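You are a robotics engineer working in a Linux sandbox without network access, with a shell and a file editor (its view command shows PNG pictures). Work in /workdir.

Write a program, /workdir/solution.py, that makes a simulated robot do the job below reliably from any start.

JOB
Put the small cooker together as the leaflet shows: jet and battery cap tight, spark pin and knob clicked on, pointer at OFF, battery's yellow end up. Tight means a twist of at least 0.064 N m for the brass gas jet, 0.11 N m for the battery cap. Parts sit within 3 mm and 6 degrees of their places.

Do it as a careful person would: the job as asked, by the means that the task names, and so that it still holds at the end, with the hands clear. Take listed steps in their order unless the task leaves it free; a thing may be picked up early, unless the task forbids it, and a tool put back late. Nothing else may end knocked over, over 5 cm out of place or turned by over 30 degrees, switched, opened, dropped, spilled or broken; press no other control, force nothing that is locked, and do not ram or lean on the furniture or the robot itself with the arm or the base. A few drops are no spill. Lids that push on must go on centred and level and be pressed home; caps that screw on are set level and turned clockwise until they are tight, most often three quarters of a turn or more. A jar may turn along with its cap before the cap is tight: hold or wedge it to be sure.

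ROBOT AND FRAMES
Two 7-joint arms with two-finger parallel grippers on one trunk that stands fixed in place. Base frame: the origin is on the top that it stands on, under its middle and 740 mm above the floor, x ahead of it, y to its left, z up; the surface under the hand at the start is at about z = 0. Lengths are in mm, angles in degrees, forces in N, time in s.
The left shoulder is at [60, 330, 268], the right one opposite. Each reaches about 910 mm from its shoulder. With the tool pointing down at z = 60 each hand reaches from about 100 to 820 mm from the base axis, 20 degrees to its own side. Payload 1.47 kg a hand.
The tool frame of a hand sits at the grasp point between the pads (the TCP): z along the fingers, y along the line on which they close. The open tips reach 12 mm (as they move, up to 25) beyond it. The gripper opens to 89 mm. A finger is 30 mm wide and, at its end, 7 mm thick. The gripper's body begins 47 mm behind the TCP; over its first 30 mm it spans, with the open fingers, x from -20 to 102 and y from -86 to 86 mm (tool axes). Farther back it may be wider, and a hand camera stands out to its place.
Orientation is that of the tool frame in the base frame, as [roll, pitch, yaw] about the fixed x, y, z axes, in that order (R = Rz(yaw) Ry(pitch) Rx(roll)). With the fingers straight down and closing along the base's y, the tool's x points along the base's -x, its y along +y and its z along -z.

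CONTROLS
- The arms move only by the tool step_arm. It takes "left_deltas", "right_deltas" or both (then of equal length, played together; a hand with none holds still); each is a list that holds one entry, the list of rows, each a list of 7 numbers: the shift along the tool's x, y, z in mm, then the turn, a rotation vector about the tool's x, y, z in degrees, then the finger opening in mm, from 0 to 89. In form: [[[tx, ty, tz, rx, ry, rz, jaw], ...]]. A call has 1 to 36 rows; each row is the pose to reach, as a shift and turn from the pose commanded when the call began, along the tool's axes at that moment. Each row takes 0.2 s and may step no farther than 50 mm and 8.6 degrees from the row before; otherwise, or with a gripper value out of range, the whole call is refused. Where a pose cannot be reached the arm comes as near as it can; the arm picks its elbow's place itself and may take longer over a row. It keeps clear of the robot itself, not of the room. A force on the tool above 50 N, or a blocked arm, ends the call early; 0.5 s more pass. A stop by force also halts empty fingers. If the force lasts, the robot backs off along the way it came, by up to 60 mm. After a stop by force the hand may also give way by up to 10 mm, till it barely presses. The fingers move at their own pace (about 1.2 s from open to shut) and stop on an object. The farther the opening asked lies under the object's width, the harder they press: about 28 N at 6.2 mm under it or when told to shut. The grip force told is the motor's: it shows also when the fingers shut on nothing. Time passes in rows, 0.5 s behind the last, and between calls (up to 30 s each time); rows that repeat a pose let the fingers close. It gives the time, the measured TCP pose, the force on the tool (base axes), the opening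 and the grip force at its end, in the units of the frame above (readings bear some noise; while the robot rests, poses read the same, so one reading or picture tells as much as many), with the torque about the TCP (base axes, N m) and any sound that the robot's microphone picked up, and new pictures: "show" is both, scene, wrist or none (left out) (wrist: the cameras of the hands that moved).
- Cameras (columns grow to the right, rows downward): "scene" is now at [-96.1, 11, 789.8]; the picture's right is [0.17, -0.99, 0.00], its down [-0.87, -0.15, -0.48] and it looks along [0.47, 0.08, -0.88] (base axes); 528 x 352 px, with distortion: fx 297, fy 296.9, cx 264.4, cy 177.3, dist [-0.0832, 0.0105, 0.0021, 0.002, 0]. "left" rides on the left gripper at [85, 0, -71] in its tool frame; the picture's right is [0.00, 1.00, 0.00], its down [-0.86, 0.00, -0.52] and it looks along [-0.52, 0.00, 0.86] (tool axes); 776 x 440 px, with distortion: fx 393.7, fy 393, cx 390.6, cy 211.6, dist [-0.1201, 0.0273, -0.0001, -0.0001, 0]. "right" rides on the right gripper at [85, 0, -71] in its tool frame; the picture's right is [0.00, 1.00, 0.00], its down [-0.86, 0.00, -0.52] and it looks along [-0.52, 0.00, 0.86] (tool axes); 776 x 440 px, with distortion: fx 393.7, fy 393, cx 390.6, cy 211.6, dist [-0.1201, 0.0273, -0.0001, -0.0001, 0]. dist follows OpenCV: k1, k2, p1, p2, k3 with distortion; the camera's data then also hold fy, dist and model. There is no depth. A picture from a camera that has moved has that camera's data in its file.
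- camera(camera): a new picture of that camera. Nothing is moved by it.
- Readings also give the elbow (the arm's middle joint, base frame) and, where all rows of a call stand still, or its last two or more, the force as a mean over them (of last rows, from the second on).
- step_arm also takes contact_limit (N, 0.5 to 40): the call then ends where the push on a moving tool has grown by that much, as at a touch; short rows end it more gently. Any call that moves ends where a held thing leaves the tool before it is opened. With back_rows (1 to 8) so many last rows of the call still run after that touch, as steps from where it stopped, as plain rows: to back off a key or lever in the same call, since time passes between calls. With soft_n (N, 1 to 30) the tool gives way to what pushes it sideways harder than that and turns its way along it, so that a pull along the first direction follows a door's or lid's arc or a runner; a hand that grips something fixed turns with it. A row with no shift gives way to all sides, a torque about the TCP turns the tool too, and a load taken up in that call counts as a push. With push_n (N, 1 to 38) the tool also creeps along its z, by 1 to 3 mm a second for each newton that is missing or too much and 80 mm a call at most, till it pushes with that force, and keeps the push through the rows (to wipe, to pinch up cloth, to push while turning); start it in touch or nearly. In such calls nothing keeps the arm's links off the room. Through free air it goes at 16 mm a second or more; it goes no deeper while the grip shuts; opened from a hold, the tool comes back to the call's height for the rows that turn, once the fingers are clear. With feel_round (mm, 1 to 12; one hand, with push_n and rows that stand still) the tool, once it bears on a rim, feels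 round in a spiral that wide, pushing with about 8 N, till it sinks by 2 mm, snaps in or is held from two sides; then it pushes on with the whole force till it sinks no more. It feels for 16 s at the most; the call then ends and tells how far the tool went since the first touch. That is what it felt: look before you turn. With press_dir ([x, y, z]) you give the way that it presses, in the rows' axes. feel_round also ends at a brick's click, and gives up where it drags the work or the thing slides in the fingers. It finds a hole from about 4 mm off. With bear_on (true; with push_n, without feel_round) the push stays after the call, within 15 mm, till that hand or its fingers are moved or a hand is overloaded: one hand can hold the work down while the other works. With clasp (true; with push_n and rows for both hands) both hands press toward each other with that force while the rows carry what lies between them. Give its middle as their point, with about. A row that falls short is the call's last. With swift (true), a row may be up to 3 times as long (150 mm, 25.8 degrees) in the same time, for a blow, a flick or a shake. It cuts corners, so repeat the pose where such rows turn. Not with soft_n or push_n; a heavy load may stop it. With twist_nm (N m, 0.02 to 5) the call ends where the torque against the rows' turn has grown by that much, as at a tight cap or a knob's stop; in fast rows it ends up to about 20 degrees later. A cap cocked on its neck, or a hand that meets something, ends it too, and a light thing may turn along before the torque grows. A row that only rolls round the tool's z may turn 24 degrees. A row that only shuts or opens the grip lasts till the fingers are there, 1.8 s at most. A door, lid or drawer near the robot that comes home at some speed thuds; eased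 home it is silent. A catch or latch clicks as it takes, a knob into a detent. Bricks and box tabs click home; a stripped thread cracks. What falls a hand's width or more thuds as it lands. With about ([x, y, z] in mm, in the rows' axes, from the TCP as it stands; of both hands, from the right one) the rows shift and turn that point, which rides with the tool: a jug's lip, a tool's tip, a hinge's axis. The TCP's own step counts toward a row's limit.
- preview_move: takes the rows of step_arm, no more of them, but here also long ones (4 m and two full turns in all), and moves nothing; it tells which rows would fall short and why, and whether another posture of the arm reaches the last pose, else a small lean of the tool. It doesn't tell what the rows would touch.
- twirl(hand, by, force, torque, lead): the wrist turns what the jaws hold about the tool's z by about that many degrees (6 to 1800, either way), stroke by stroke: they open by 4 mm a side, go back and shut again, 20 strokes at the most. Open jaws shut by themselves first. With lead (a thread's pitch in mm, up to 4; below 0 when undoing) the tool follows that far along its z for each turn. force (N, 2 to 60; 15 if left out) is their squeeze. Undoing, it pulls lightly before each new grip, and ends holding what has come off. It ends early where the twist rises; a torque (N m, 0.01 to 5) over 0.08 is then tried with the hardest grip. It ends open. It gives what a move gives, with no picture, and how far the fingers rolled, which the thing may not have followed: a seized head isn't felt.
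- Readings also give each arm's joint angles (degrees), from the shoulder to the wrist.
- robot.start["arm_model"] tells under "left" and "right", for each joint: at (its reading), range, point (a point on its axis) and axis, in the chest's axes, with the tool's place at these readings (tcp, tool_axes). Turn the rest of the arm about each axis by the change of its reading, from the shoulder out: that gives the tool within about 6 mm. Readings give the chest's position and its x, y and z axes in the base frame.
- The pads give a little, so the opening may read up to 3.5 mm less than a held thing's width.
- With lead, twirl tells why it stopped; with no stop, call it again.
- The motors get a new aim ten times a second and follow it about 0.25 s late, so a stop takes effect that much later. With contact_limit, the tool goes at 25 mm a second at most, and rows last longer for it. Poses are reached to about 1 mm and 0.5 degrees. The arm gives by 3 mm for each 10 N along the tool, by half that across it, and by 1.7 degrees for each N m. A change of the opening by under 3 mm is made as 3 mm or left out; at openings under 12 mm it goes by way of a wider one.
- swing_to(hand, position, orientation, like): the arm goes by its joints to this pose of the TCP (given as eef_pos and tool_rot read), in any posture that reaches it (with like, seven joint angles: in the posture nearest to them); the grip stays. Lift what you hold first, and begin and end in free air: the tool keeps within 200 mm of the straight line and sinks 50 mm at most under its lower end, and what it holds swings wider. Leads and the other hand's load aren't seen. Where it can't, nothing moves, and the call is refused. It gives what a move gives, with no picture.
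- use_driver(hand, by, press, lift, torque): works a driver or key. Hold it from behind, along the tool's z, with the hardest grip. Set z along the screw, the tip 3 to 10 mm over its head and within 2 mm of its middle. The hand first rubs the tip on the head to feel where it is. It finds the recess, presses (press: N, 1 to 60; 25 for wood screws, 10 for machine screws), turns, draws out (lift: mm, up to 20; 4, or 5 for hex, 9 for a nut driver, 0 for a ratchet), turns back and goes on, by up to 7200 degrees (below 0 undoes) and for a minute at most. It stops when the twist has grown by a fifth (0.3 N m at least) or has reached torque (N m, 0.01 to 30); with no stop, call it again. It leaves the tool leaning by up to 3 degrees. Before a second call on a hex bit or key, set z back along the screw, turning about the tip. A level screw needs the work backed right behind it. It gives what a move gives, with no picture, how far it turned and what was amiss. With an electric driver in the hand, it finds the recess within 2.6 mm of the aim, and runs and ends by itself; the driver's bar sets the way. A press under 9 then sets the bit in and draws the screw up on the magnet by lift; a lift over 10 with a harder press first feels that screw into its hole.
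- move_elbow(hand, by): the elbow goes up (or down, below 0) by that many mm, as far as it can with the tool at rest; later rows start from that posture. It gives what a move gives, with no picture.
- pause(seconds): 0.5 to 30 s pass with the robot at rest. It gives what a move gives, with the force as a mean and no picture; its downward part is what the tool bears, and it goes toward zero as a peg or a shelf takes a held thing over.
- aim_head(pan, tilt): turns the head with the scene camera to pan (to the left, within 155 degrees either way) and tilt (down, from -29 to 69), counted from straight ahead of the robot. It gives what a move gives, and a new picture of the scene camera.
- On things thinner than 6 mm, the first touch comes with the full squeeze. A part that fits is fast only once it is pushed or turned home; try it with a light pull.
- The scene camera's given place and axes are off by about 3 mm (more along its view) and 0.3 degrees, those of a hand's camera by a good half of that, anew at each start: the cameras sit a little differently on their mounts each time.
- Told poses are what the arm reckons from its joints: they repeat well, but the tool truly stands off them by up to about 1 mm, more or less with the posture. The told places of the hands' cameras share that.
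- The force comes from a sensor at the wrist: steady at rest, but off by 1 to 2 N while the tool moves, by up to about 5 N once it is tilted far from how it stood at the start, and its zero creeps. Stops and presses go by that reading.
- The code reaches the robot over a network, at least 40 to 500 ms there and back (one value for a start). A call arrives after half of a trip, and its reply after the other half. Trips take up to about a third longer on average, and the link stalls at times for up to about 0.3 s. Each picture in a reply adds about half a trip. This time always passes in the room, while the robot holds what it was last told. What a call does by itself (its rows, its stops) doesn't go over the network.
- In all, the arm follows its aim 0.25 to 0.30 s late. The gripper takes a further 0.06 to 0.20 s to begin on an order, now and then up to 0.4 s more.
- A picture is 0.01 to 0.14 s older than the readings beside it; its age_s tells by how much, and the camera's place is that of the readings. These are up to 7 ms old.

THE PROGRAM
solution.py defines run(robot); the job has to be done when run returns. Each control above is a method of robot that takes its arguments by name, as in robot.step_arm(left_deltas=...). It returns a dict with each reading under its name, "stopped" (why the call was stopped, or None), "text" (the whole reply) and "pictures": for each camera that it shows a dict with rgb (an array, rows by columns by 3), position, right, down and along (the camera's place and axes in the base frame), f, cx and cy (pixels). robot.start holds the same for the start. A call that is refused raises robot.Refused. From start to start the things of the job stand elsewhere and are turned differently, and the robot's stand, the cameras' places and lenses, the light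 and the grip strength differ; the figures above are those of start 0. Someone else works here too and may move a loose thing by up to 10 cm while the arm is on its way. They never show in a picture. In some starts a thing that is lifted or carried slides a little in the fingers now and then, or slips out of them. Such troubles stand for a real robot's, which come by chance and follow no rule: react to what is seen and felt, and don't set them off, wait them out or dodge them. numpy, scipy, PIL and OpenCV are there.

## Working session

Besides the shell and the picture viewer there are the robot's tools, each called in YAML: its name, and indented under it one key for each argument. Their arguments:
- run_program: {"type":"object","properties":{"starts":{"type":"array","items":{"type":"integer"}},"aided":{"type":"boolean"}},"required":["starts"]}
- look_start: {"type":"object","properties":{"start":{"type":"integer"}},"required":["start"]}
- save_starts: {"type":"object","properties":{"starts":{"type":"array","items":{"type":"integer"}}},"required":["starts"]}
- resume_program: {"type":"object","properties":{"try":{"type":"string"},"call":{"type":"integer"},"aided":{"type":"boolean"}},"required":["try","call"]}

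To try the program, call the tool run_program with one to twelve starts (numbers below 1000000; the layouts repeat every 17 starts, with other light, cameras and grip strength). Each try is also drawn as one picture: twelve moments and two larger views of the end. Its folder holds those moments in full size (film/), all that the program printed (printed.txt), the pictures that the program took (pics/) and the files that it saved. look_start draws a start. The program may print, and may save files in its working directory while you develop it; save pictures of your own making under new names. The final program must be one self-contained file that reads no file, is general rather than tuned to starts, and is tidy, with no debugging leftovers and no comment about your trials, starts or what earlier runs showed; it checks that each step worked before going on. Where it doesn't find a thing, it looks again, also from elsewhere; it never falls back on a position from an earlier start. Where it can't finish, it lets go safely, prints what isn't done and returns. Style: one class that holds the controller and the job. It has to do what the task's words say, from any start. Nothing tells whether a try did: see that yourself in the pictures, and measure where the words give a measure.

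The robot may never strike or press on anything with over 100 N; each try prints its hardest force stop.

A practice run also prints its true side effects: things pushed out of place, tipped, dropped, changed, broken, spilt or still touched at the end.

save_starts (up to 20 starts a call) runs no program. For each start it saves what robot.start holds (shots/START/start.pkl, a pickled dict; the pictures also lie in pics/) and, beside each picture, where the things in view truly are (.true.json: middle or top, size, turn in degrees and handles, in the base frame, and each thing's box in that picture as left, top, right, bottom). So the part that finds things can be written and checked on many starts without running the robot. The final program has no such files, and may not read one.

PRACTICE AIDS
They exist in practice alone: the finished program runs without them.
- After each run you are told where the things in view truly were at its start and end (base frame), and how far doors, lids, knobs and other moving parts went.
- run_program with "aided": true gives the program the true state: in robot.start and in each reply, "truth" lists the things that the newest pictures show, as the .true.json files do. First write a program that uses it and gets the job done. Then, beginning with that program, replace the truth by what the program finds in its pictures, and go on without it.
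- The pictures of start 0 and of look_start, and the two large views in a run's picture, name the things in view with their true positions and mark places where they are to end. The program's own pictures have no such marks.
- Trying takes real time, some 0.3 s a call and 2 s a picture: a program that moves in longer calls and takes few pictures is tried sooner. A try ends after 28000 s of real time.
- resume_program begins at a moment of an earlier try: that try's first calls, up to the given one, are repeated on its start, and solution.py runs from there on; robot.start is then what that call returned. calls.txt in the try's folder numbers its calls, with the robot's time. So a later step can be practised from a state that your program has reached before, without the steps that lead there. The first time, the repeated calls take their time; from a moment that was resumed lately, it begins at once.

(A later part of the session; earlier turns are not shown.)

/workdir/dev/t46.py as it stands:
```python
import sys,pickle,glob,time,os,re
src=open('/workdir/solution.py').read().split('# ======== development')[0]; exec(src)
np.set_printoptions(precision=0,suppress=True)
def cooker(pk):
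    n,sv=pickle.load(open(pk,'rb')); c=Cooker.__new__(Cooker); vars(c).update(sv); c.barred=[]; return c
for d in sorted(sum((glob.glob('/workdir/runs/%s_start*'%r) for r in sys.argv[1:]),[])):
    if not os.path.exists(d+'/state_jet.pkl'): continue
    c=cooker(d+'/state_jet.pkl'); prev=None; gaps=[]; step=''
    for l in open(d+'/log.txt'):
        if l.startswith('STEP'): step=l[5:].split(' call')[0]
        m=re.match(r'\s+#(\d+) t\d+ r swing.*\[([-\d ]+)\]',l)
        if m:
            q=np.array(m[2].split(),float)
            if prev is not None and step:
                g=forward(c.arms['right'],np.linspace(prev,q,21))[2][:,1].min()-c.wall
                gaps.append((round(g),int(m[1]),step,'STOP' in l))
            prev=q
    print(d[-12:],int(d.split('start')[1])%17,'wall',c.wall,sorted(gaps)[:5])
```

run_program:
  starts: [255,256,257,258,259,260,261,262,263,264,265,266]
  aided: true

```text
start 255: the program ran to its end; ended at 866 s after 440 calls; force stops 0; side effects: none; picture: runs/050_start255/film.png
truly, at the start (base frame, mm): small cooker body middle [281.0, 83.0, 45.0], turned -87.0 degrees; burner cup middle [224.0, 508.0, 25.0], turned -26.0 degrees; drip ring middle [380.0, -249.0, 10.0], turned -102.0 degrees; brass flame ring middle [222.0, 401.0, 14.0], turned 79.0 degrees; burner crown middle [238.0, 327.0, 13.0], turned -92.0 degrees; round pot stand middle [386.0, 403.0, 29.0], turned -92.0 degrees; knob collar middle [223.0, -148.0, 9.0], turned -176.0 degrees; ignition battery middle [400.0, -371.0, 29.0], turned -102.0 degrees; brass gas jet middle [263.0, -341.0, 14.0], turned 78.0 degrees; spark pin middle [332.0, -356.0, 26.0], turned 78.0 degrees; flame knob middle [235.0, -258.0, 18.0], turned -52.0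 degrees; battery cap middle [200.0, -328.0, 17.0], turned 78.0 degrees; fittings tray middle [320.0, -267.0, 9.0], turned -102.0 degrees; leaflet middle [621.0, 71.0, 133.0], turned -87.0 degrees; burner tray middle [341.0, 405.0, 7.0], turned -92.0 degrees
truly, at the end (base frame, mm): small cooker body middle [281.0, 82.0, 45.0], turned -87.0 degrees; burner cup middle [279.0, 139.0, 71.0], turned -177.0 degrees; drip ring middle [278.0, 139.0, 76.0], turned -43.0 degrees; brass flame ring middle [279.0, 139.0, 94.0], turned 33.0 degrees; burner crown middle [279.0, 140.0, 105.0], turned 132.0 degrees; round pot stand middle [278.0, 140.0, 95.0], turned -88.0 degrees; knob collar middle [234.0, -3.0, 75.0], turned -176.0 degrees; spark pin middle [316.0, 142.0, 72.0], turned -157.0 degrees; flame knob middle [233.0, -2.0, 93.0], turned -87.0 degrees; battery cap middle [340.0, 3.0, 83.0], turned -173.0 degrees; burner tray middle [341.0, 405.0, 7.0], turned -92.0 degrees; fittings tray middle [320.0, -267.0, 9.0], turned -102.0 degrees
done 11 calls 440 elbow gap 132 fold 178 real 1529

start 256: the program ran to its end; ended at 824 s after 396 calls; force stops 0; side effects: none; picture: runs/050_start256/film.png
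truly, at the start (base frame, mm): small cooker body middle [282.0, 131.0, 45.0], turned -84.0 degrees; burner cup middle [161.0, 584.0, 21.0], turned -49.0 degrees; drip ring middle [334.0, -160.0, 10.0], turned -87.0 degrees; brass flame ring middle [181.0, 435.0, 14.0], turned 69.0 degrees; burner crown middle [203.0, 358.0, 13.0], turned -90.0 degrees; round pot stand middle [348.0, 440.0, 29.0], turned -90.0 degrees; knob collar middle [195.0, -115.0, 9.0], turned -81.0 degrees; ignition battery middle [385.0, -272.0, 29.0], turned -87.0 degrees; spark pin middle [315.0, -276.0, 26.0], turned 93.0 degrees; flame knob middle [196.0, -206.0, 18.0], turned -37.0 degrees; battery cap middle [180.0, -282.0, 17.0], turned 93.0 degrees; leaflet middle [576.0, 82.0, 133.0], turned -89.0 degrees; burner tray middle [303.0, 440.0, 7.0], turned -90.0 degrees; fittings tray middle [281.0, -192.0, 9.0], turned -87.0 degrees
truly, at the end (base frame, mm): small cooker body middle [282.0, 131.0, 45.0], turned -84.0 degrees; burner cup middle [276.0, 189.0, 71.0], turned -49.0 degrees; drip ring middle [276.0, 189.0, 76.0], turned -118.0 degrees; brass flame ring middle [276.0, 189.0, 94.0], turned 114.0 degrees; burner crown middle [276.0, 189.0, 105.0], turned -165.0 degrees; round pot stand middle [276.0, 189.0, 95.0], turned -85.0 degrees; knob collar middle [238.0, 45.0, 75.0], turned -81.0 degrees; spark pin middle [313.0, 192.0, 72.0], turned -150.0 degrees; flame knob middle [238.0, 44.0, 93.0], turned -85.0 degrees; battery cap middle [344.0, 55.0, 83.0], turned 66.0 degrees; burner tray middle [303.0, 440.0, 7.0], turned -90.0 degrees; fittings tray middle [281.0, -192.0, 9.0], turned -87.0 degrees
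done 11 calls 396 elbow gap 155 fold 176 real 1395

start 257: the program ran to its end; ended at 813 s after 395 calls; force stops 0; side effects: none; picture: runs/050_start257/film.png
truly, at the start (base frame, mm): small cooker body middle [303.0, 30.0, 45.0], turned -12.0 degrees; drip ring middle [408.0, -260.0, 10.0], turned -90.0 degrees; brass flame ring middle [235.0, 361.0, 14.0], turned -80.0 degrees; burner crown middle [247.0, 288.0, 13.0], turned -80.0 degrees; round pot stand middle [376.0, 393.0, 29.0], turned -80.0 degrees; knob collar middle [232.0, -213.0, 9.0], turned 165.0 degrees; ignition battery middle [453.0, -375.0, 29.0], turned -90.0 degrees; brass gas jet middle [313.0, -375.0, 14.0], turned 90.0 degrees; spark pin middle [383.0, -375.0, 26.0], turned 90.0 degrees; flame knob middle [238.0, -297.0, 18.0], turned -106.0 degrees; battery cap middle [248.0, -375.0, 17.0], turned 90.0 degrees; leaflet middle [627.0, 60.0, 133.0], turned -91.0 degrees; fittings tray middle [353.0, -290.0, 9.0], turned -90.0 degrees; burner tray middle [332.0, 386.0, 7.0], turned -80.0 degrees
truly, at the end (base frame, mm): small cooker body middle [302.0, 30.0, 45.0], turned -12.0 degrees; burner cup middle [247.0, 42.0, 71.0], turned -74.0 degrees; drip ring middle [247.0, 42.0, 76.0], turned -1.0 degrees; brass flame ring middle [247.0, 42.0, 94.0], turned 174.0 degrees; burner crown middle [246.0, 42.0, 105.0], turned -96.0 degrees; round pot stand middle [247.0, 42.0, 95.0], turned 168.0 degrees; knob collar middle [373.0, -38.0, 75.0], turned -180.0 degrees; spark pin middle [254.0, 78.0, 72.0], turned 144.0 degrees; flame knob middle [373.0, -38.0, 93.0], turned -12.0 degrees; battery cap middle [394.0, 67.0, 83.0], turned 79.0 degrees; burner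 tray middle [332.0, 386.0, 7.0], turned -80.0 degrees; fittings tray middle [353.0, -290.0, 9.0], turned -90.0 degrees
done 11 calls 395 elbow gap 224 fold 174 real 1353

start 258: the program ran to its end; ended at 819 s after 374 calls; force stops 0; side effects: none; picture: runs/050_start258/film.png
truly, at the start (base frame, mm): small cooker body middle [285.0, -123.0, 45.0], turned -93.0 degrees; burner cup middle [132.0, 210.0, 21.0], turned 166.0 degrees; drip ring middle [385.0, -428.0, 10.0], turned -96.0 degrees; brass flame ring middle [218.0, 339.0, 12.0], turned 40.0 degrees; burner crown middle [253.0, 108.0, 13.0], turned -90.0 degrees; round pot stand middle [398.0, 190.0, 29.0], turned -90.0 degrees; knob collar middle [249.0, -372.0, 9.0], turned -96.0 degrees; ignition battery middle [418.0, -546.0, 29.0], turned -96.0 degrees; brass gas jet middle [279.0, -533.0, 14.0], turned 84.0 degrees; spark pin middle [349.0, -540.0, 26.0], turned 84.0 degrees; flame knob middle [241.0, -454.0, 18.0], turned -46.0 degrees; battery cap middle [214.0, -527.0, 17.0], turned 84.0 degrees; leaflet middle [616.0, -114.0, 133.0], turned -90.0 degrees; burner tray middle [353.0, 190.0, 7.0], turned -90.0 degrees; fittings tray middle [327.0, -452.0, 9.0], turned -96.0 degrees
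truly, at the end (base frame, mm): small cooker body middle [285.0, -123.0, 45.0], turned -94.0 degrees; burner cup middle [289.0, -66.0, 71.0], turned -134.0 degrees; drip ring middle [289.0, -66.0, 76.0], turned -80.0 degrees; brass flame ring middle [290.0, -66.0, 94.0], turned -95.0 degrees; burner crown middle [290.0, -66.0, 105.0], turned -120.0 degrees; round pot stand middle [289.0, -67.0, 95.0], turned -94.0 degrees; knob collar middle [228.0, -202.0, 75.0], turned -95.0 degrees; spark pin middle [326.0, -68.0, 72.0], turned -141.0 degrees; flame knob middle [228.0, -202.0, 93.0], turned -94.0 degrees; battery cap middle [335.0, -209.0, 83.0], turned -137.0 degrees; fittings tray middle [327.0, -452.0, 9.0], turned -96.0 degrees; burner tray middle [353.0, 190.0, 7.0], turned -90.0 degrees
slid pot stand [-0.  -0.2  7.8] 3
done 11 calls 374 elbow gap 318 fold 179 real 1398

start 259: the program ran to its end; ended at 784 s after 368 calls; force stops 0; side effects: none; picture: runs/050_start259/film.png
truly, at the start (base frame, mm): small cooker body middle [320.0, 66.0, 45.0], turned -93.0 degrees; drip ring middle [408.0, -210.0, 10.0], turned -90.0 degrees; brass flame ring middle [255.0, 412.0, 14.0], turned 26.0 degrees; burner crown middle [253.0, 308.0, 13.0], turned -90.0 degrees; round pot stand middle [398.0, 390.0, 29.0], turned -90.0 degrees; knob collar middle [289.0, -166.0, 9.0], turned -113.0 degrees; ignition battery middle [453.0, -325.0, 29.0], turned -90.0 degrees; brass gas jet middle [313.0, -325.0, 14.0], turned 90.0 degrees; spark pin middle [383.0, -325.0, 26.0], turned 90.0 degrees; flame knob middle [268.0, -250.0, 18.0], turned -40.0 degrees; battery cap middle [248.0, -325.0, 17.0], turned 90.0 degrees; leaflet middle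 [621.0, 118.0, 133.0], turned -91.0 degrees; fittings tray middle [353.0, -240.0, 9.0], turned -90.0 degrees; burner tray middle [353.0, 390.0, 7.0], turned -90.0 degrees
truly, at the end (base frame, mm): small cooker body middle [320.0, 66.0, 45.0], turned -93.0 degrees; burner cup middle [322.0, 123.0, 71.0], turned -164.0 degrees; drip ring middle [322.0, 123.0, 76.0], turned -15.0 degrees; brass flame ring middle [323.0, 123.0, 94.0], turned -34.0 degrees; burner crown middle [323.0, 123.0, 105.0], turned -88.0 degrees; round pot stand middle [322.0, 123.0, 95.0], turned 177.0 degrees; knob collar middle [265.0, -14.0, 75.0], turned -82.0 degrees; spark pin middle [360.0, 122.0, 72.0], turned -163.0 degrees; flame knob middle [264.0, -14.0, 93.0], turned -93.0 degrees; battery cap middle [371.0, -19.0, 83.0], turned -180.0 degrees; burner tray middle [353.0, 390.0, 7.0], turned -90.0 degrees; fittings tray middle [353.0, -240.0, 9.0], turned -90.0 degrees; leaflet middle [621.0, 118.0, 133.0], turned -91.0 degrees
crown tries 2 felt 0
done 11 calls 368 elbow gap 171 fold 178 real 1317

start 260: the program ran to its end; ended at 770 s after 396 calls; force stops 0; side effects: none; picture: runs/050_start260/film.png
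truly, at the start (base frame, mm): small cooker body middle [312.0, 97.0, 45.0], turned -15.0 degrees; burner cup middle [124.0, 553.0, 21.0], turned -43.0 degrees; drip ring middle [387.0, -180.0, 10.0], turned -85.0 degrees; brass flame ring middle [253.0, 432.0, 14.0], turned -90.0 degrees; burner crown middle [253.0, 358.0, 13.0], turned -90.0 degrees; round pot stand middle [398.0, 440.0, 29.0], turned -90.0 degrees; knob collar middle [222.0, -142.0, 9.0], turned 87.0 degrees; ignition battery middle [442.0, -291.0, 29.0], turned -85.0 degrees; brass gas jet middle [302.0, -303.0, 14.0], turned 95.0 degrees; spark pin middle [372.0, -297.0, 26.0], turned 95.0 degrees; flame knob middle [254.0, -255.0, 18.0], turned 13.0 degrees; battery cap middle [238.0, -309.0, 17.0], turned 95.0 degrees; leaflet middle [628.0, 144.0, 133.0], turned -91.0 degrees; fittings tray middle [335.0, -215.0, 9.0], turned -85.0 degrees; burner tray middle [353.0, 440.0, 7.0], turned -90.0 degrees
truly, at the end (base frame, mm): small cooker body middle [312.0, 96.0, 45.0], turned -16.0 degrees; burner cup middle [256.0, 112.0, 71.0], turned 152.0 degrees; drip ring middle [256.0, 111.0, 76.0], turned -25.0 degrees; brass flame ring middle [256.0, 112.0, 94.0], turned -150.0 degrees; burner crown middle [256.0, 112.0, 105.0], turned -90.0 degrees; round pot stand middle [256.0, 111.0, 95.0], turned -106.0 degrees; knob collar middle [377.0, 25.0, 75.0], turned 102.0 degrees; spark pin middle [267.0, 148.0, 72.0], turned 95.0 degrees; flame knob middle [378.0, 24.0, 93.0], turned -15.0 degrees; battery cap middle [406.0, 127.0, 83.0], turned 65.0 degrees; burner tray middle [353.0, 440.0, 7.0], turned -90.0 degrees; fittings tray middle [335.0, -215.0, 9.0], turned -85.0 degrees
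jet tries 2 felt 0
done 11 calls 396 elbow gap 140 fold 180 real 1413

start 261: the program ran to its end; ended at 758 s after 398 calls; force stops 0; side effects: none; picture: runs/050_start261/film.png
truly, at the start (base frame, mm): small cooker body middle [262.0, 134.0, 45.0], turned -170.0 degrees; burner cup middle [61.0, 485.0, 21.0], turned -150.0 degrees; drip ring middle [408.0, -110.0, 10.0], turned -90.0 degrees; brass flame ring middle [253.0, 482.0, 14.0], turned -90.0 degrees; burner crown middle [253.0, 408.0, 13.0], turned -90.0 degrees; round pot stand middle [398.0, 490.0, 29.0], turned -90.0 degrees; ignition battery middle [453.0, -225.0, 29.0], turned -90.0 degrees; brass gas jet middle [313.0, -225.0, 14.0], turned 90.0 degrees; spark pin middle [383.0, -225.0, 26.0], turned 90.0 degrees; flame knob middle [283.0, -152.0, 18.0], turned 39.0 degrees; fittings tray middle [353.0, -140.0, 9.0], turned -90.0 degrees; leaflet middle [618.0, 185.0, 133.0], turned -90.0 degrees; burner tray middle [353.0, 490.0, 7.0], turned -90.0 degrees
truly, at the end (base frame, mm): small cooker body middle [262.0, 134.0, 45.0], turned -170.0 degrees; burner cup middle [319.0, 144.0, 71.0], turned -5.0 degrees; drip ring middle [319.0, 144.0, 76.0], turned -104.0 degrees; brass flame ring middle [319.0, 144.0, 94.0], turned 180.0 degrees; burner crown middle [319.0, 144.0, 105.0], turned -104.0 degrees; round pot stand middle [320.0, 145.0, 95.0], turned -169.0 degrees; knob collar middle [172.0, 170.0, 75.0], turned 59.0 degrees; spark pin middle [325.0, 107.0, 72.0], turned 151.0 degrees; flame knob middle [171.0, 170.0, 93.0], turned -170.0 degrees; battery cap middle [191.0, 65.0, 83.0], turned 51.0 degrees; burner tray middle [353.0, 490.0, 7.0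], turned -90.0 degrees; fittings tray middle [353.0, -140.0, 9.0], turned -90.0 degrees; leaflet middle [618.0, 185.0, 133.0], turned -90.0 degrees
slid pot stand [ 1.8 -0.4 13.1] 5
pot stand tries 2 felt 0
done 11 calls 398 elbow gap 135 fold 178 real 1356

start 262: the program ran to its end; ended at 850 s after 438 calls; force stops 0; side effects: none; picture: runs/050_start262/film.png
truly, at the start (base frame, mm): small cooker body middle [262.0, 96.0, 45.0], turned -173.0 degrees; drip ring middle [402.0, -216.0, 10.0], turned -96.0 degrees; brass flame ring middle [253.0, 382.0, 14.0], turned -90.0 degrees; burner crown middle [253.0, 308.0, 13.0], turned -90.0 degrees; round pot stand middle [398.0, 390.0, 29.0], turned -90.0 degrees; knob collar middle [236.0, -148.0, 9.0], turned 135.0 degrees; ignition battery middle [435.0, -335.0, 29.0], turned -96.0 degrees; brass gas jet middle [296.0, -321.0, 14.0], turned 84.0 degrees; spark pin middle [366.0, -328.0, 26.0], turned 84.0 degrees; flame knob middle [260.0, -229.0, 18.0], turned -30.0 degrees; battery cap middle [231.0, -315.0, 17.0], turned 84.0 degrees; leaflet middle [618.0, 85.0, 133.0], turned -90.0 degrees; burner tray middle [353.0, 390.0, 7.0], turned -90.0 degrees; fittings tray middle [344.0, -241.0, 9.0], turned -96.0 degrees
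truly, at the end (base frame, mm): small cooker body middle [262.0, 96.0, 45.0], turned -173.0 degrees; burner cup middle [319.0, 104.0, 71.0], turned 7.0 degrees; drip ring middle [319.0, 104.0, 76.0], turned -36.0 degrees; brass flame ring middle [318.0, 103.0, 94.0], turned -136.0 degrees; burner crown middle [317.0, 104.0, 105.0], turned 180.0 degrees; round pot stand middle [319.0, 104.0, 95.0], turned -173.0 degrees; knob collar middle [173.0, 137.0, 75.0], turned 135.0 degrees; spark pin middle [324.0, 67.0, 72.0], turned 169.0 degrees; flame knob middle [173.0, 137.0, 93.0], turned -173.0 degrees; battery cap middle [187.0, 31.0, 83.0], turned 119.0 degrees; burner tray middle [353.0, 390.0, 7.0], turned -90.0 degrees; fittings tray middle [344.0, -241.0, 9.0], turned -96.0 degrees
spark pin tries 1 felt 31
burner cup tries 2 felt 0
flame ring tries 1 felt 15
slid knob [ 0.7 -0.3  5.4] 0
done 11 calls 438 elbow gap 141 fold 178 real 1410

start 263: the program ran to its end; ended at 956 s after 494 calls; force stops 0; side effects: none; picture: runs/050_start263/film.png
truly, at the start (base frame, mm): small cooker body middle [215.0, 16.0, 45.0], turned -86.0 degrees; burner cup middle [72.0, 467.0, 21.0], turned 91.0 degrees; drip ring middle [332.0, -280.0, 10.0], turned -89.0 degrees; brass flame ring middle [180.0, 342.0, 14.0], turned 150.0 degrees; burner crown middle [200.0, 265.0, 13.0], turned -90.0 degrees; round pot stand middle [344.0, 348.0, 29.0], turned -90.0 degrees; knob collar middle [192.0, -240.0, 9.0], turned -89.0 degrees; ignition battery middle [379.0, -395.0, 29.0], turned -89.0 degrees; brass gas jet middle [239.0, -396.0, 14.0], turned 91.0 degrees; spark pin middle [309.0, -396.0, 26.0], turned 91.0 degrees; flame knob middle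 [223.0, -306.0, 18.0], turned 100.0 degrees; battery cap middle [174.0, -397.0, 17.0], turned 91.0 degrees; leaflet middle [570.0, -36.0, 133.0], turned -88.0 degrees; fittings tray middle [278.0, -311.0, 9.0], turned -89.0 degrees; burner tray middle [299.0, 348.0, 7.0], turned -90.0 degrees
truly, at the end (base frame, mm): small cooker body middle [215.0, 16.0, 45.0], turned -86.0 degrees; burner cup middle [212.0, 73.0, 71.0], turned 31.0 degrees; drip ring middle [212.0, 74.0, 76.0], turned -89.0 degrees; brass flame ring middle [212.0, 73.0, 94.0], turned 119.0 degrees; burner crown middle [212.0, 74.0, 105.0], turned 119.0 degrees; round pot stand middle [212.0, 74.0, 95.0], turned -87.0 degrees; knob collar middle [168.0, -69.0, 75.0], turned -134.0 degrees; spark pin middle [249.0, 76.0, 72.0], turned -92.0 degrees; flame knob middle [168.0, -69.0, 93.0], turned -87.0 degrees; battery cap middle [275.0, -62.0, 83.0], turned -175.0 degrees; burner tray middle [299.0, 348.0, 7.0], turned -90.0 degrees; fittings tray middle [278.0, -311.0, 9.0], turned -89.0 degrees
flame ring tries 2 felt 0
slid crown [-0.8 -0.   4.8] 0
crown tries 1 felt 87
done 11 calls 494 elbow gap 208 fold 176 real 1703

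start 264: the program ran to its end; ended at 897 s after 396 calls; force stops 0; side effects: none; picture: runs/050_start264/film.png
truly, at the start (base frame, mm): small cooker body middle [307.0, 177.0, 45.0], turned -7.0 degrees; burner cup middle [62.0, 579.0, 21.0], turned -17.0 degrees; drip ring middle [386.0, -126.0, 10.0], turned -104.0 degrees; brass flame ring middle [106.0, 497.0, 10.0], turned -90.0 degrees; burner crown middle [253.0, 408.0, 13.0], turned -90.0 degrees; round pot stand middle [398.0, 490.0, 29.0], turned -90.0 degrees; knob collar middle [244.0, -54.0, 9.0], turned -149.0 degrees; ignition battery middle [402.0, -249.0, 29.0], turned -104.0 degrees; brass gas jet middle [267.0, -215.0, 14.0], turned 76.0 degrees; spark pin middle [334.0, -232.0, 26.0], turned 76.0 degrees; flame knob middle [251.0, -136.0, 18.0], turned -54.0 degrees; battery cap middle [203.0, -199.0, 17.0], turned 76.0 degrees; leaflet middle [619.0, 225.0, 133.0], turned -90.0 degrees; fittings tray middle [326.0, -142.0, 9.0], turned -104.0 degrees; burner tray middle [353.0, 490.0, 7.0], turned -90.0 degrees
truly, at the end (base frame, mm): small cooker body middle [307.0, 177.0, 45.0], turned -7.0 degrees; burner cup middle [250.0, 184.0, 71.0], turned -92.0 degrees; drip ring middle [250.0, 184.0, 76.0], turned -164.0 degrees; brass flame ring middle [251.0, 184.0, 94.0], turned 60.0 degrees; burner crown middle [251.0, 184.0, 105.0], turned -104.0 degrees; round pot stand middle [250.0, 184.0, 95.0], turned -97.0 degrees; knob collar middle [382.0, 114.0, 75.0], turned -104.0 degrees; spark pin middle [255.0, 221.0, 72.0], turned 61.0 degrees; flame knob middle [382.0, 115.0, 93.0], turned -7.0 degrees; battery cap middle [396.0, 221.0, 83.0], turned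 118.0 degrees; burner tray middle [353.0, 490.0, 7.0], turned -90.0 degrees; leaflet middle [619.0, 225.0, 133.0], turned -90.0 degrees; fittings tray middle [326.0, -142.0, 9.0], turned -104.0 degrees
flame ring tries 3 felt 0
slid battery cap [0.3 0.6 1.4] 4
done 11 calls 396 elbow gap 134 fold 178 real 1528

start 265: the program ran to its end; ended at 834 s after 423 calls; force stops 0; side effects: none; picture: runs/050_start265/film.png
truly, at the start (base frame, mm): small cooker body middle [308.0, -127.0, 45.0], turned 22.0 degrees; burner cup middle [253.0, 268.0, 25.0], turned -90.0 degrees; drip ring middle [372.0, -394.0, 10.0], turned 74.0 degrees; burner crown middle [253.0, 108.0, 13.0], turned -90.0 degrees; round pot stand middle [398.0, 190.0, 29.0], turned -90.0 degrees; knob collar middle [231.0, -370.0, 9.0], turned 102.0 degrees; ignition battery middle [448.0, -531.0, 29.0], turned -92.0 degrees; brass gas jet middle [308.0, -527.0, 14.0], turned 88.0 degrees; spark pin middle [378.0, -529.0, 26.0], turned 88.0 degrees; flame knob middle [224.0, -450.0, 18.0], turned 49.0 degrees; battery cap middle [243.0, -525.0, 17.0], turned 88.0 degrees; leaflet middle [618.0, -115.0, 133.0], turned -90.0 degrees; burner tray middle [353.0, 190.0, 7.0], turned -90.0 degrees
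truly, at the end (base frame, mm): small cooker body middle [308.0, -127.0, 45.0], turned 22.0 degrees; burner cup middle [254.0, -149.0, 71.0], turned -90.0 degrees; drip ring middle [255.0, -149.0, 76.0], turned 76.0 degrees; brass flame ring middle [254.0, -149.0, 94.0], turned -45.0 degrees; burner crown middle [254.0, -149.0, 105.0], turned 100.0 degrees; round pot stand middle [255.0, -149.0, 95.0], turned -158.0 degrees; knob collar middle [404.0, -144.0, 75.0], turned -168.0 degrees; spark pin middle [240.0, -113.0, 72.0], turned 88.0 degrees; flame knob middle [404.0, -144.0, 93.0], turned 22.0 degrees; battery cap middle [363.0, -44.0, 83.0], turned -107.0 degrees; fittings tray middle [350.0, -443.0, 9.0], turned -92.0 degrees; burner tray middle [353.0, 190.0, 7.0], turned -90.0 degrees
wayup crown True 162
crown tries 4 felt 0
slid knob [0.4 0.1 3.6] 0
slid knob [-0.6 -0.   3.5] 1
knob tries 1 felt 10
done 11 calls 423 elbow gap 335 fold 178 real 1410

start 266: the program ran to its end; ended at 901 s after 393 calls; force stops 0; side effects: none; picture: runs/050_start266/film.png
truly, at the start (base frame, mm): small cooker body middle [315.0, -132.0, 45.0], turned -89.0 degrees; burner cup middle [132.0, 184.0, 21.0], turned -163.0 degrees; drip ring middle [412.0, -417.0, 10.0], turned -103.0 degrees; brass flame ring middle [230.0, 289.0, 15.0], turned -102.0 degrees; burner crown middle [253.0, 108.0, 13.0], turned -90.0 degrees; round pot stand middle [398.0, 190.0, 29.0], turned -90.0 degrees; knob collar middle [259.0, -381.0, 9.0], turned -94.0 degrees; ignition battery middle [432.0, -551.0, 29.0], turned -94.0 degrees; brass gas jet middle [293.0, -541.0, 14.0], turned 86.0 degrees; spark pin middle [362.0, -546.0, 26.0], turned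 86.0 degrees; flame knob middle [279.0, -467.0, 18.0], turned -168.0 degrees; battery cap middle [228.0, -536.0, 17.0], turned 86.0 degrees; leaflet middle [628.0, -103.0, 133.0], turned -89.0 degrees; burner tray middle [353.0, 190.0, 7.0], turned -90.0 degrees
truly, at the end (base frame, mm): small cooker body middle [315.0, -132.0, 45.0], turned -89.0 degrees; burner cup middle [314.0, -75.0, 71.0], turned 137.0 degrees; drip ring middle [314.0, -75.0, 76.0], turned -28.0 degrees; brass flame ring middle [315.0, -75.0, 94.0], turned -58.0 degrees; burner crown middle [315.0, -75.0, 105.0], turned -90.0 degrees; round pot stand middle [314.0, -76.0, 95.0], turned -88.0 degrees; knob collar middle [264.0, -216.0, 75.0], turned -108.0 degrees; spark pin middle [352.0, -74.0, 72.0], turned -110.0 degrees; flame knob middle [265.0, -216.0, 93.0], turned -89.0 degrees; battery cap middle [372.0, -214.0, 83.0], turned 101.0 degrees; fittings tray middle [339.0, -459.0, 9.0], turned -94.0 degrees; burner tray middle [353.0, 190.0, 7.0], turned -90.0 degrees
collar tries 1 felt 5
done 11 calls 393 elbow gap 363 fold 172 real 1446
```

```bash
cd /workdir/dev; ./lg 50 265 crown 60; ./lg 50 263 crown 24;  ./lg 50 262 "spark pin" 24; grep -h "  home" ../runs/050_start262/log.txt | cut -c1-150; python3 t46.py 050 | cut -c1-130
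```

```text
STEP crown call 205 real 809
 plan crown m 0.8 to [254.3 -148.9 95.9] right [-0. 0. 33.1] lean 0 cost 217 1.3s
 see crown 0.80 True [252.6 107.6 4. ] yaw21.8 err [-0.4 -0.4 0. ] tt 0 [209]
 see crown 0.76 True [252.7 107.6 4. ] yaw22.8 err [-0.3 -0.4 0. ] tt 0 [209, 211]
 see crown 0.74 True [252.7 107.6 4. ] yaw22.8 err [-0.3 -0.4 0. ] tt 0 [209, 211, 213]
 grip crown True
 see crown 0.07 False [252.3 106.6 4. ] yaw22.8 LYING [221.0, 117.0, 17.0] yaw -101.0 tilt 162 [221]
 see crown 0.71 True [218.5 117.8 3.4] yaw0.7 tilt13.6 LYING [221.0, 117.0, 17.0] yaw -101.0 tilt 162 [221]
 plan crown m 0.8 to [254.3 -148.9 95.9] right [-7. 0. 33.1] lean 0 cost 279 1.3s
 see crown 0.72 True [218.7 118.3 3.6] yaw22.4 tilt13.6 LYING [221.0, 117.0, 17.0] yaw -101.0 tilt 162 [224]
 see crown 0.65 True [218.8 118.6 3.3] yaw22.8 tilt13.6 LYING [221.0, 117.0, 17.0] yaw -101.0 tilt 162 [224, 226]
 WAYUP crown now lies LYING [221.0, 117.0, 17.0] yaw -101.0 tilt 162
 grip crown False
 plan crown lies m 0.8 to [151.7 -102.1 87.3] None 0.0s
 plan crown lies m 0.8 to [260. 120. 4.] left [0. 0. 26.6] lean 0 cost 133 1.5s
 see crown 0.84 True [218.3 117.1 8.9] yaw24.1 tilt20.1 LYING [221.0, 117.0, 17.0] yaw -101.0 tilt 162 [233]
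 see crown 0.80 True [218.6 116.5 8.7] yaw-0.3 tilt18.2 LYING [221.0, 117.0, 17.0] yaw -101.0 tilt 162 [233, 235]
 see crown 0.79 True [218.4 116.4 8.5] yaw24.0 tilt18.2 LYING [221.0, 117.0, 17.0] yaw -101.0 tilt 162 [233, 235, 239]
 grip crown True
 HANDOVER crown left
 HANDED True
 plan crown m 0.8 to [254.3 -148.9 95.9] right [-0. 0. 33.1] lean 0 cost 227 1.4s
 see crown 0.78 True [260.2 119.7 4. ] yaw22.8 err [0.2 -0.3 -0. ] tt 0 [261]
 see crown 0.71 True [260.3 119.9 4. ] yaw22.8 err [0.3 -0.1 0. ] tt 0 [261, 263]
 see crown 0.72 True [260.4 119.9 4.1] yaw22.8 err [0.4 -0.1 0.1] tt 0 [261, 263, 265]
 grip crown True
 held crown [-0.2 -0. 33.3] was [-0.1 0. 33.3] lean [-0. 0. 0.] err [0.2 0.1 0.7] tt 0
 held crown [-0.1 -0. 33.3] was [-0.2 -0. 33.3] lean [0. 0. -0.] err [-0.1 0.2 0.1] tt 0
 enter crown True foot 96.4 calls 1
 home crown True 0.76 [0.5 -0.1 0. 0. 0. 0. ] err [0.3 0.1 -0.1] tt 0
STEP crown call 236 real 926
 plan crown m 0.8 to [211.6 73.5 96.1] left [-0. 0. 33.1] lean 0 cost 550 1.2s
 see crown 0.94 True [199.4 265.2 4. ] yaw-86.4 err [-0.6 0.2 0. ] tt 0 [241]
 see crown 0.87 True [199.4 265.2 4.2] yaw-86.6 err [-0.6 0.2 0.2] tt 0 [241, 243]
 see crown 0.84 True [199.6 265.2 4.2] yaw-86.6 err [-0.4 0.2 0.2] tt 0 [241, 243, 245]
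 grip crown True
 refused 249 swing_to
 refused 251 swing_to
 held crown [0.2 0. 33.4] was [-0. 0. 33.4] lean [0. 0. -0.] err [-0.5 -0.6 0.1] tt 0
 held crown [0.4 0. 33.4] was [0.2 0. 33.4] lean [-0. -0. 0.] err [0. -0.6 -0.4] tt 0
 enter crown False foot 100.6 calls 87
 held crown [-1.2 0. 39.3] was [0.4 0. 33.4] lean [-0.1 -1. 0. ] err [0.5 0.2 -1.1] tt 0
 SLID crown [-0.8 -0. 4.8] 0
 held crown [-0.9 -0. 39.3] was [-1.2 0. 39.3] lean [-0. -0. -0.] err [0.5 -0.1 -0.9] tt 1
 enter crown True foot 94.9 calls 1
 home crown True 0.89 [0.3 -0.9 -0. 0. 0. 0. ] err [-0.2 -0.8 -0.1] tt 0
STEP spark pin call 126 real 586
 plan spark pin m 0.8 to [323.1 66.9 50.1] right [-11.5 0. 35.9] lean 0 cost 364 0.2s
 see spark pin 0.58 True [365. -328.4 4. ] yaw-82.7 err [-1. -0.4 0. ] tt 0 [129]
 see spark pin 0.63 True [365.1 -328.3 4. ] yaw-82.6 err [-0.9 -0.3 -0. ] tt 0 [129, 131]
 see spark pin 0.62 True [365. -328.3 3.9] yaw-82.6 err [-1. -0.3 -0.1] tt 0 [129, 131, 133]
 grip spark pin True
 held spark pin [-12.3 0. 36.1] was [-12.3 0. 36.1] lean [-0. -0. -0.] err [-0.4 -0.8 0.2] tt 0
 held spark pin [-12.3 0. 36.1] was [-12.3 0. 36.1] lean [0. -0. -0.] err [0.2 -0.7 -0.1] tt 0
 enter spark pin True foot 51.1 calls 31
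 home spark pin True 0.68 [0.4 -0.1 0. -0. 0. -0. ] err [0.2 -0.6 0.1] tt 0
  home jet True 0.62 [-0.1  0.2 -0.  -0.   0.   3.1] err [-0.5 -0.4  0.1] yaw3.4 truetilt 0
  home spark pin True 0.68 [ 0.4 -0.1  0.  -0.   0.  -0. ] err [ 0.2 -0.6  0.1] yaw-0.0 truetilt 0
  home burner cup True 0.81 [ 0.   0.2  0.  -0.   0.  -0. ] err [ 0.1 -0.6  0. ] yaw-0.0 truetilt 0
  home drip ring True 0.69 [-0.8 -0.2  0.  -0.   0.   0. ] err [ 0.4  0.4 -0. ] yaw-0.0 truetilt 0
  home flame ring True 0.79 [ 0.5  0.4  0.   0.  -0.   0. ] err [-0.   0.  -0.1] yaw-0.0 truetilt 0
  home crown True 0.60 [ 0.8  0.1 -0.  -0.  -0.   0. ] err [ 0.6 -0.3 -0.1] yaw0.0 truetilt 0
  home collar True 0.84 [ 0.2  0.5  0.   0.  -0.   0. ] err [-0.1 -0.2  0.1] yaw-0.0 truetilt 0
  home knob True 0.62 [-0.4  0.1  0.   0.  -0.   0.3] err [-0.3  0.7 -0.2] yaw0.7 truetilt 0
  home battery True 0.77 [-0.1  0.1  0.   0.   0.  -0. ] err [-0.1  0.6 -0.1] yaw-0.0 truetilt 0
  home battery cap True 0.76 [0.  0.7 0.  0.  0.  0. ] err [-0.4 -0.4  0.1] yaw0.0 truetilt 0
  home pot stand True 0.52 [-0.3  0.1  0.   0.   0.  -0.2] err [ 0.  -0.9 -0. ] yaw0.1 truetilt 0
050_start255 0 wall -578.6398646426517 [(133, 92, 'jet', False), (134, 82, 'jet', False), (135, 264, 'collar', False), (135, 270, 
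050_start256 1 wall -526 [(154, 341, 'battery cap', False), (154, 351, 'battery cap', False), (156, 121, 'spark pin', False), (157
050_start257 2 wall -629.4097517942071 [(229, 280, 'knob', False), (229, 291, 'knob', False), (233, 293, 'knob', False), (235, 294
050_start258 3 wall -777.817192741663 [(316, 278, 'knob', False), (316, 296, 'battery', False), (361, 254, 'collar', False), (361,
050_start259 4 wall -578 [(171, 263, 'knob', False), (172, 241, 'collar', False), (172, 251, 'collar', False), (172, 274, 'knob', 
050_start260 5 wall -526 [(139, 259, 'collar', False), (139, 269, 'collar', False), (155, 191, 'drip ring', False), (155, 201, 'dr
050_start261 6 wall -476 [(125, 328, 'battery cap', False), (127, 303, 'battery', False), (128, 96, 'jet', False), (131, 148, 'bur
050_start262 7 wall -578 [(143, 305, 'collar', False), (143, 315, 'collar', False), (157, 329, 'knob', False), (157, 339, 'knob', 
050_start263 8 wall -629.2417095561177 [(210, 374, 'collar', False), (210, 386, 'knob', False), (247, 426, 'battery', False), (247
050_start264 9 wall -478 [(134, 153, 'burner cup', False), (135, 134, 'spark pin', False), (142, 91, 'jet', False), (145, 341, 'ba
050_start265 10 wall -776.4418694106026 [(343, 269, 'crown', False), (343, 281, 'collar', False), (347, 119, 'spark pin', False), 
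050_start266 11 wall -776.503693202804 [(363, 300, 'knob', False), (363, 318, 'battery', False), (388, 272, 'collar', False), (388
```

```bash
cd /workdir/dev; mkdir -p bak50; cp p_*.py debug.py bak50/; ./mk final; cp ../solution.py final_051.py; wc -l ../solution.py; awk 'length>120' ../solution.py; grep -n "open(\|pickle\|print(" ../solution.py; python3 -m pyflakes ../solution.py
```

```text
1610 ../solution.py
1598:            print('Stopped: %s. Not done: %s.' % (trouble, ', '.join(name for name in STEPS if name not in self.done)))
python3.13: No module named pyflakes
```

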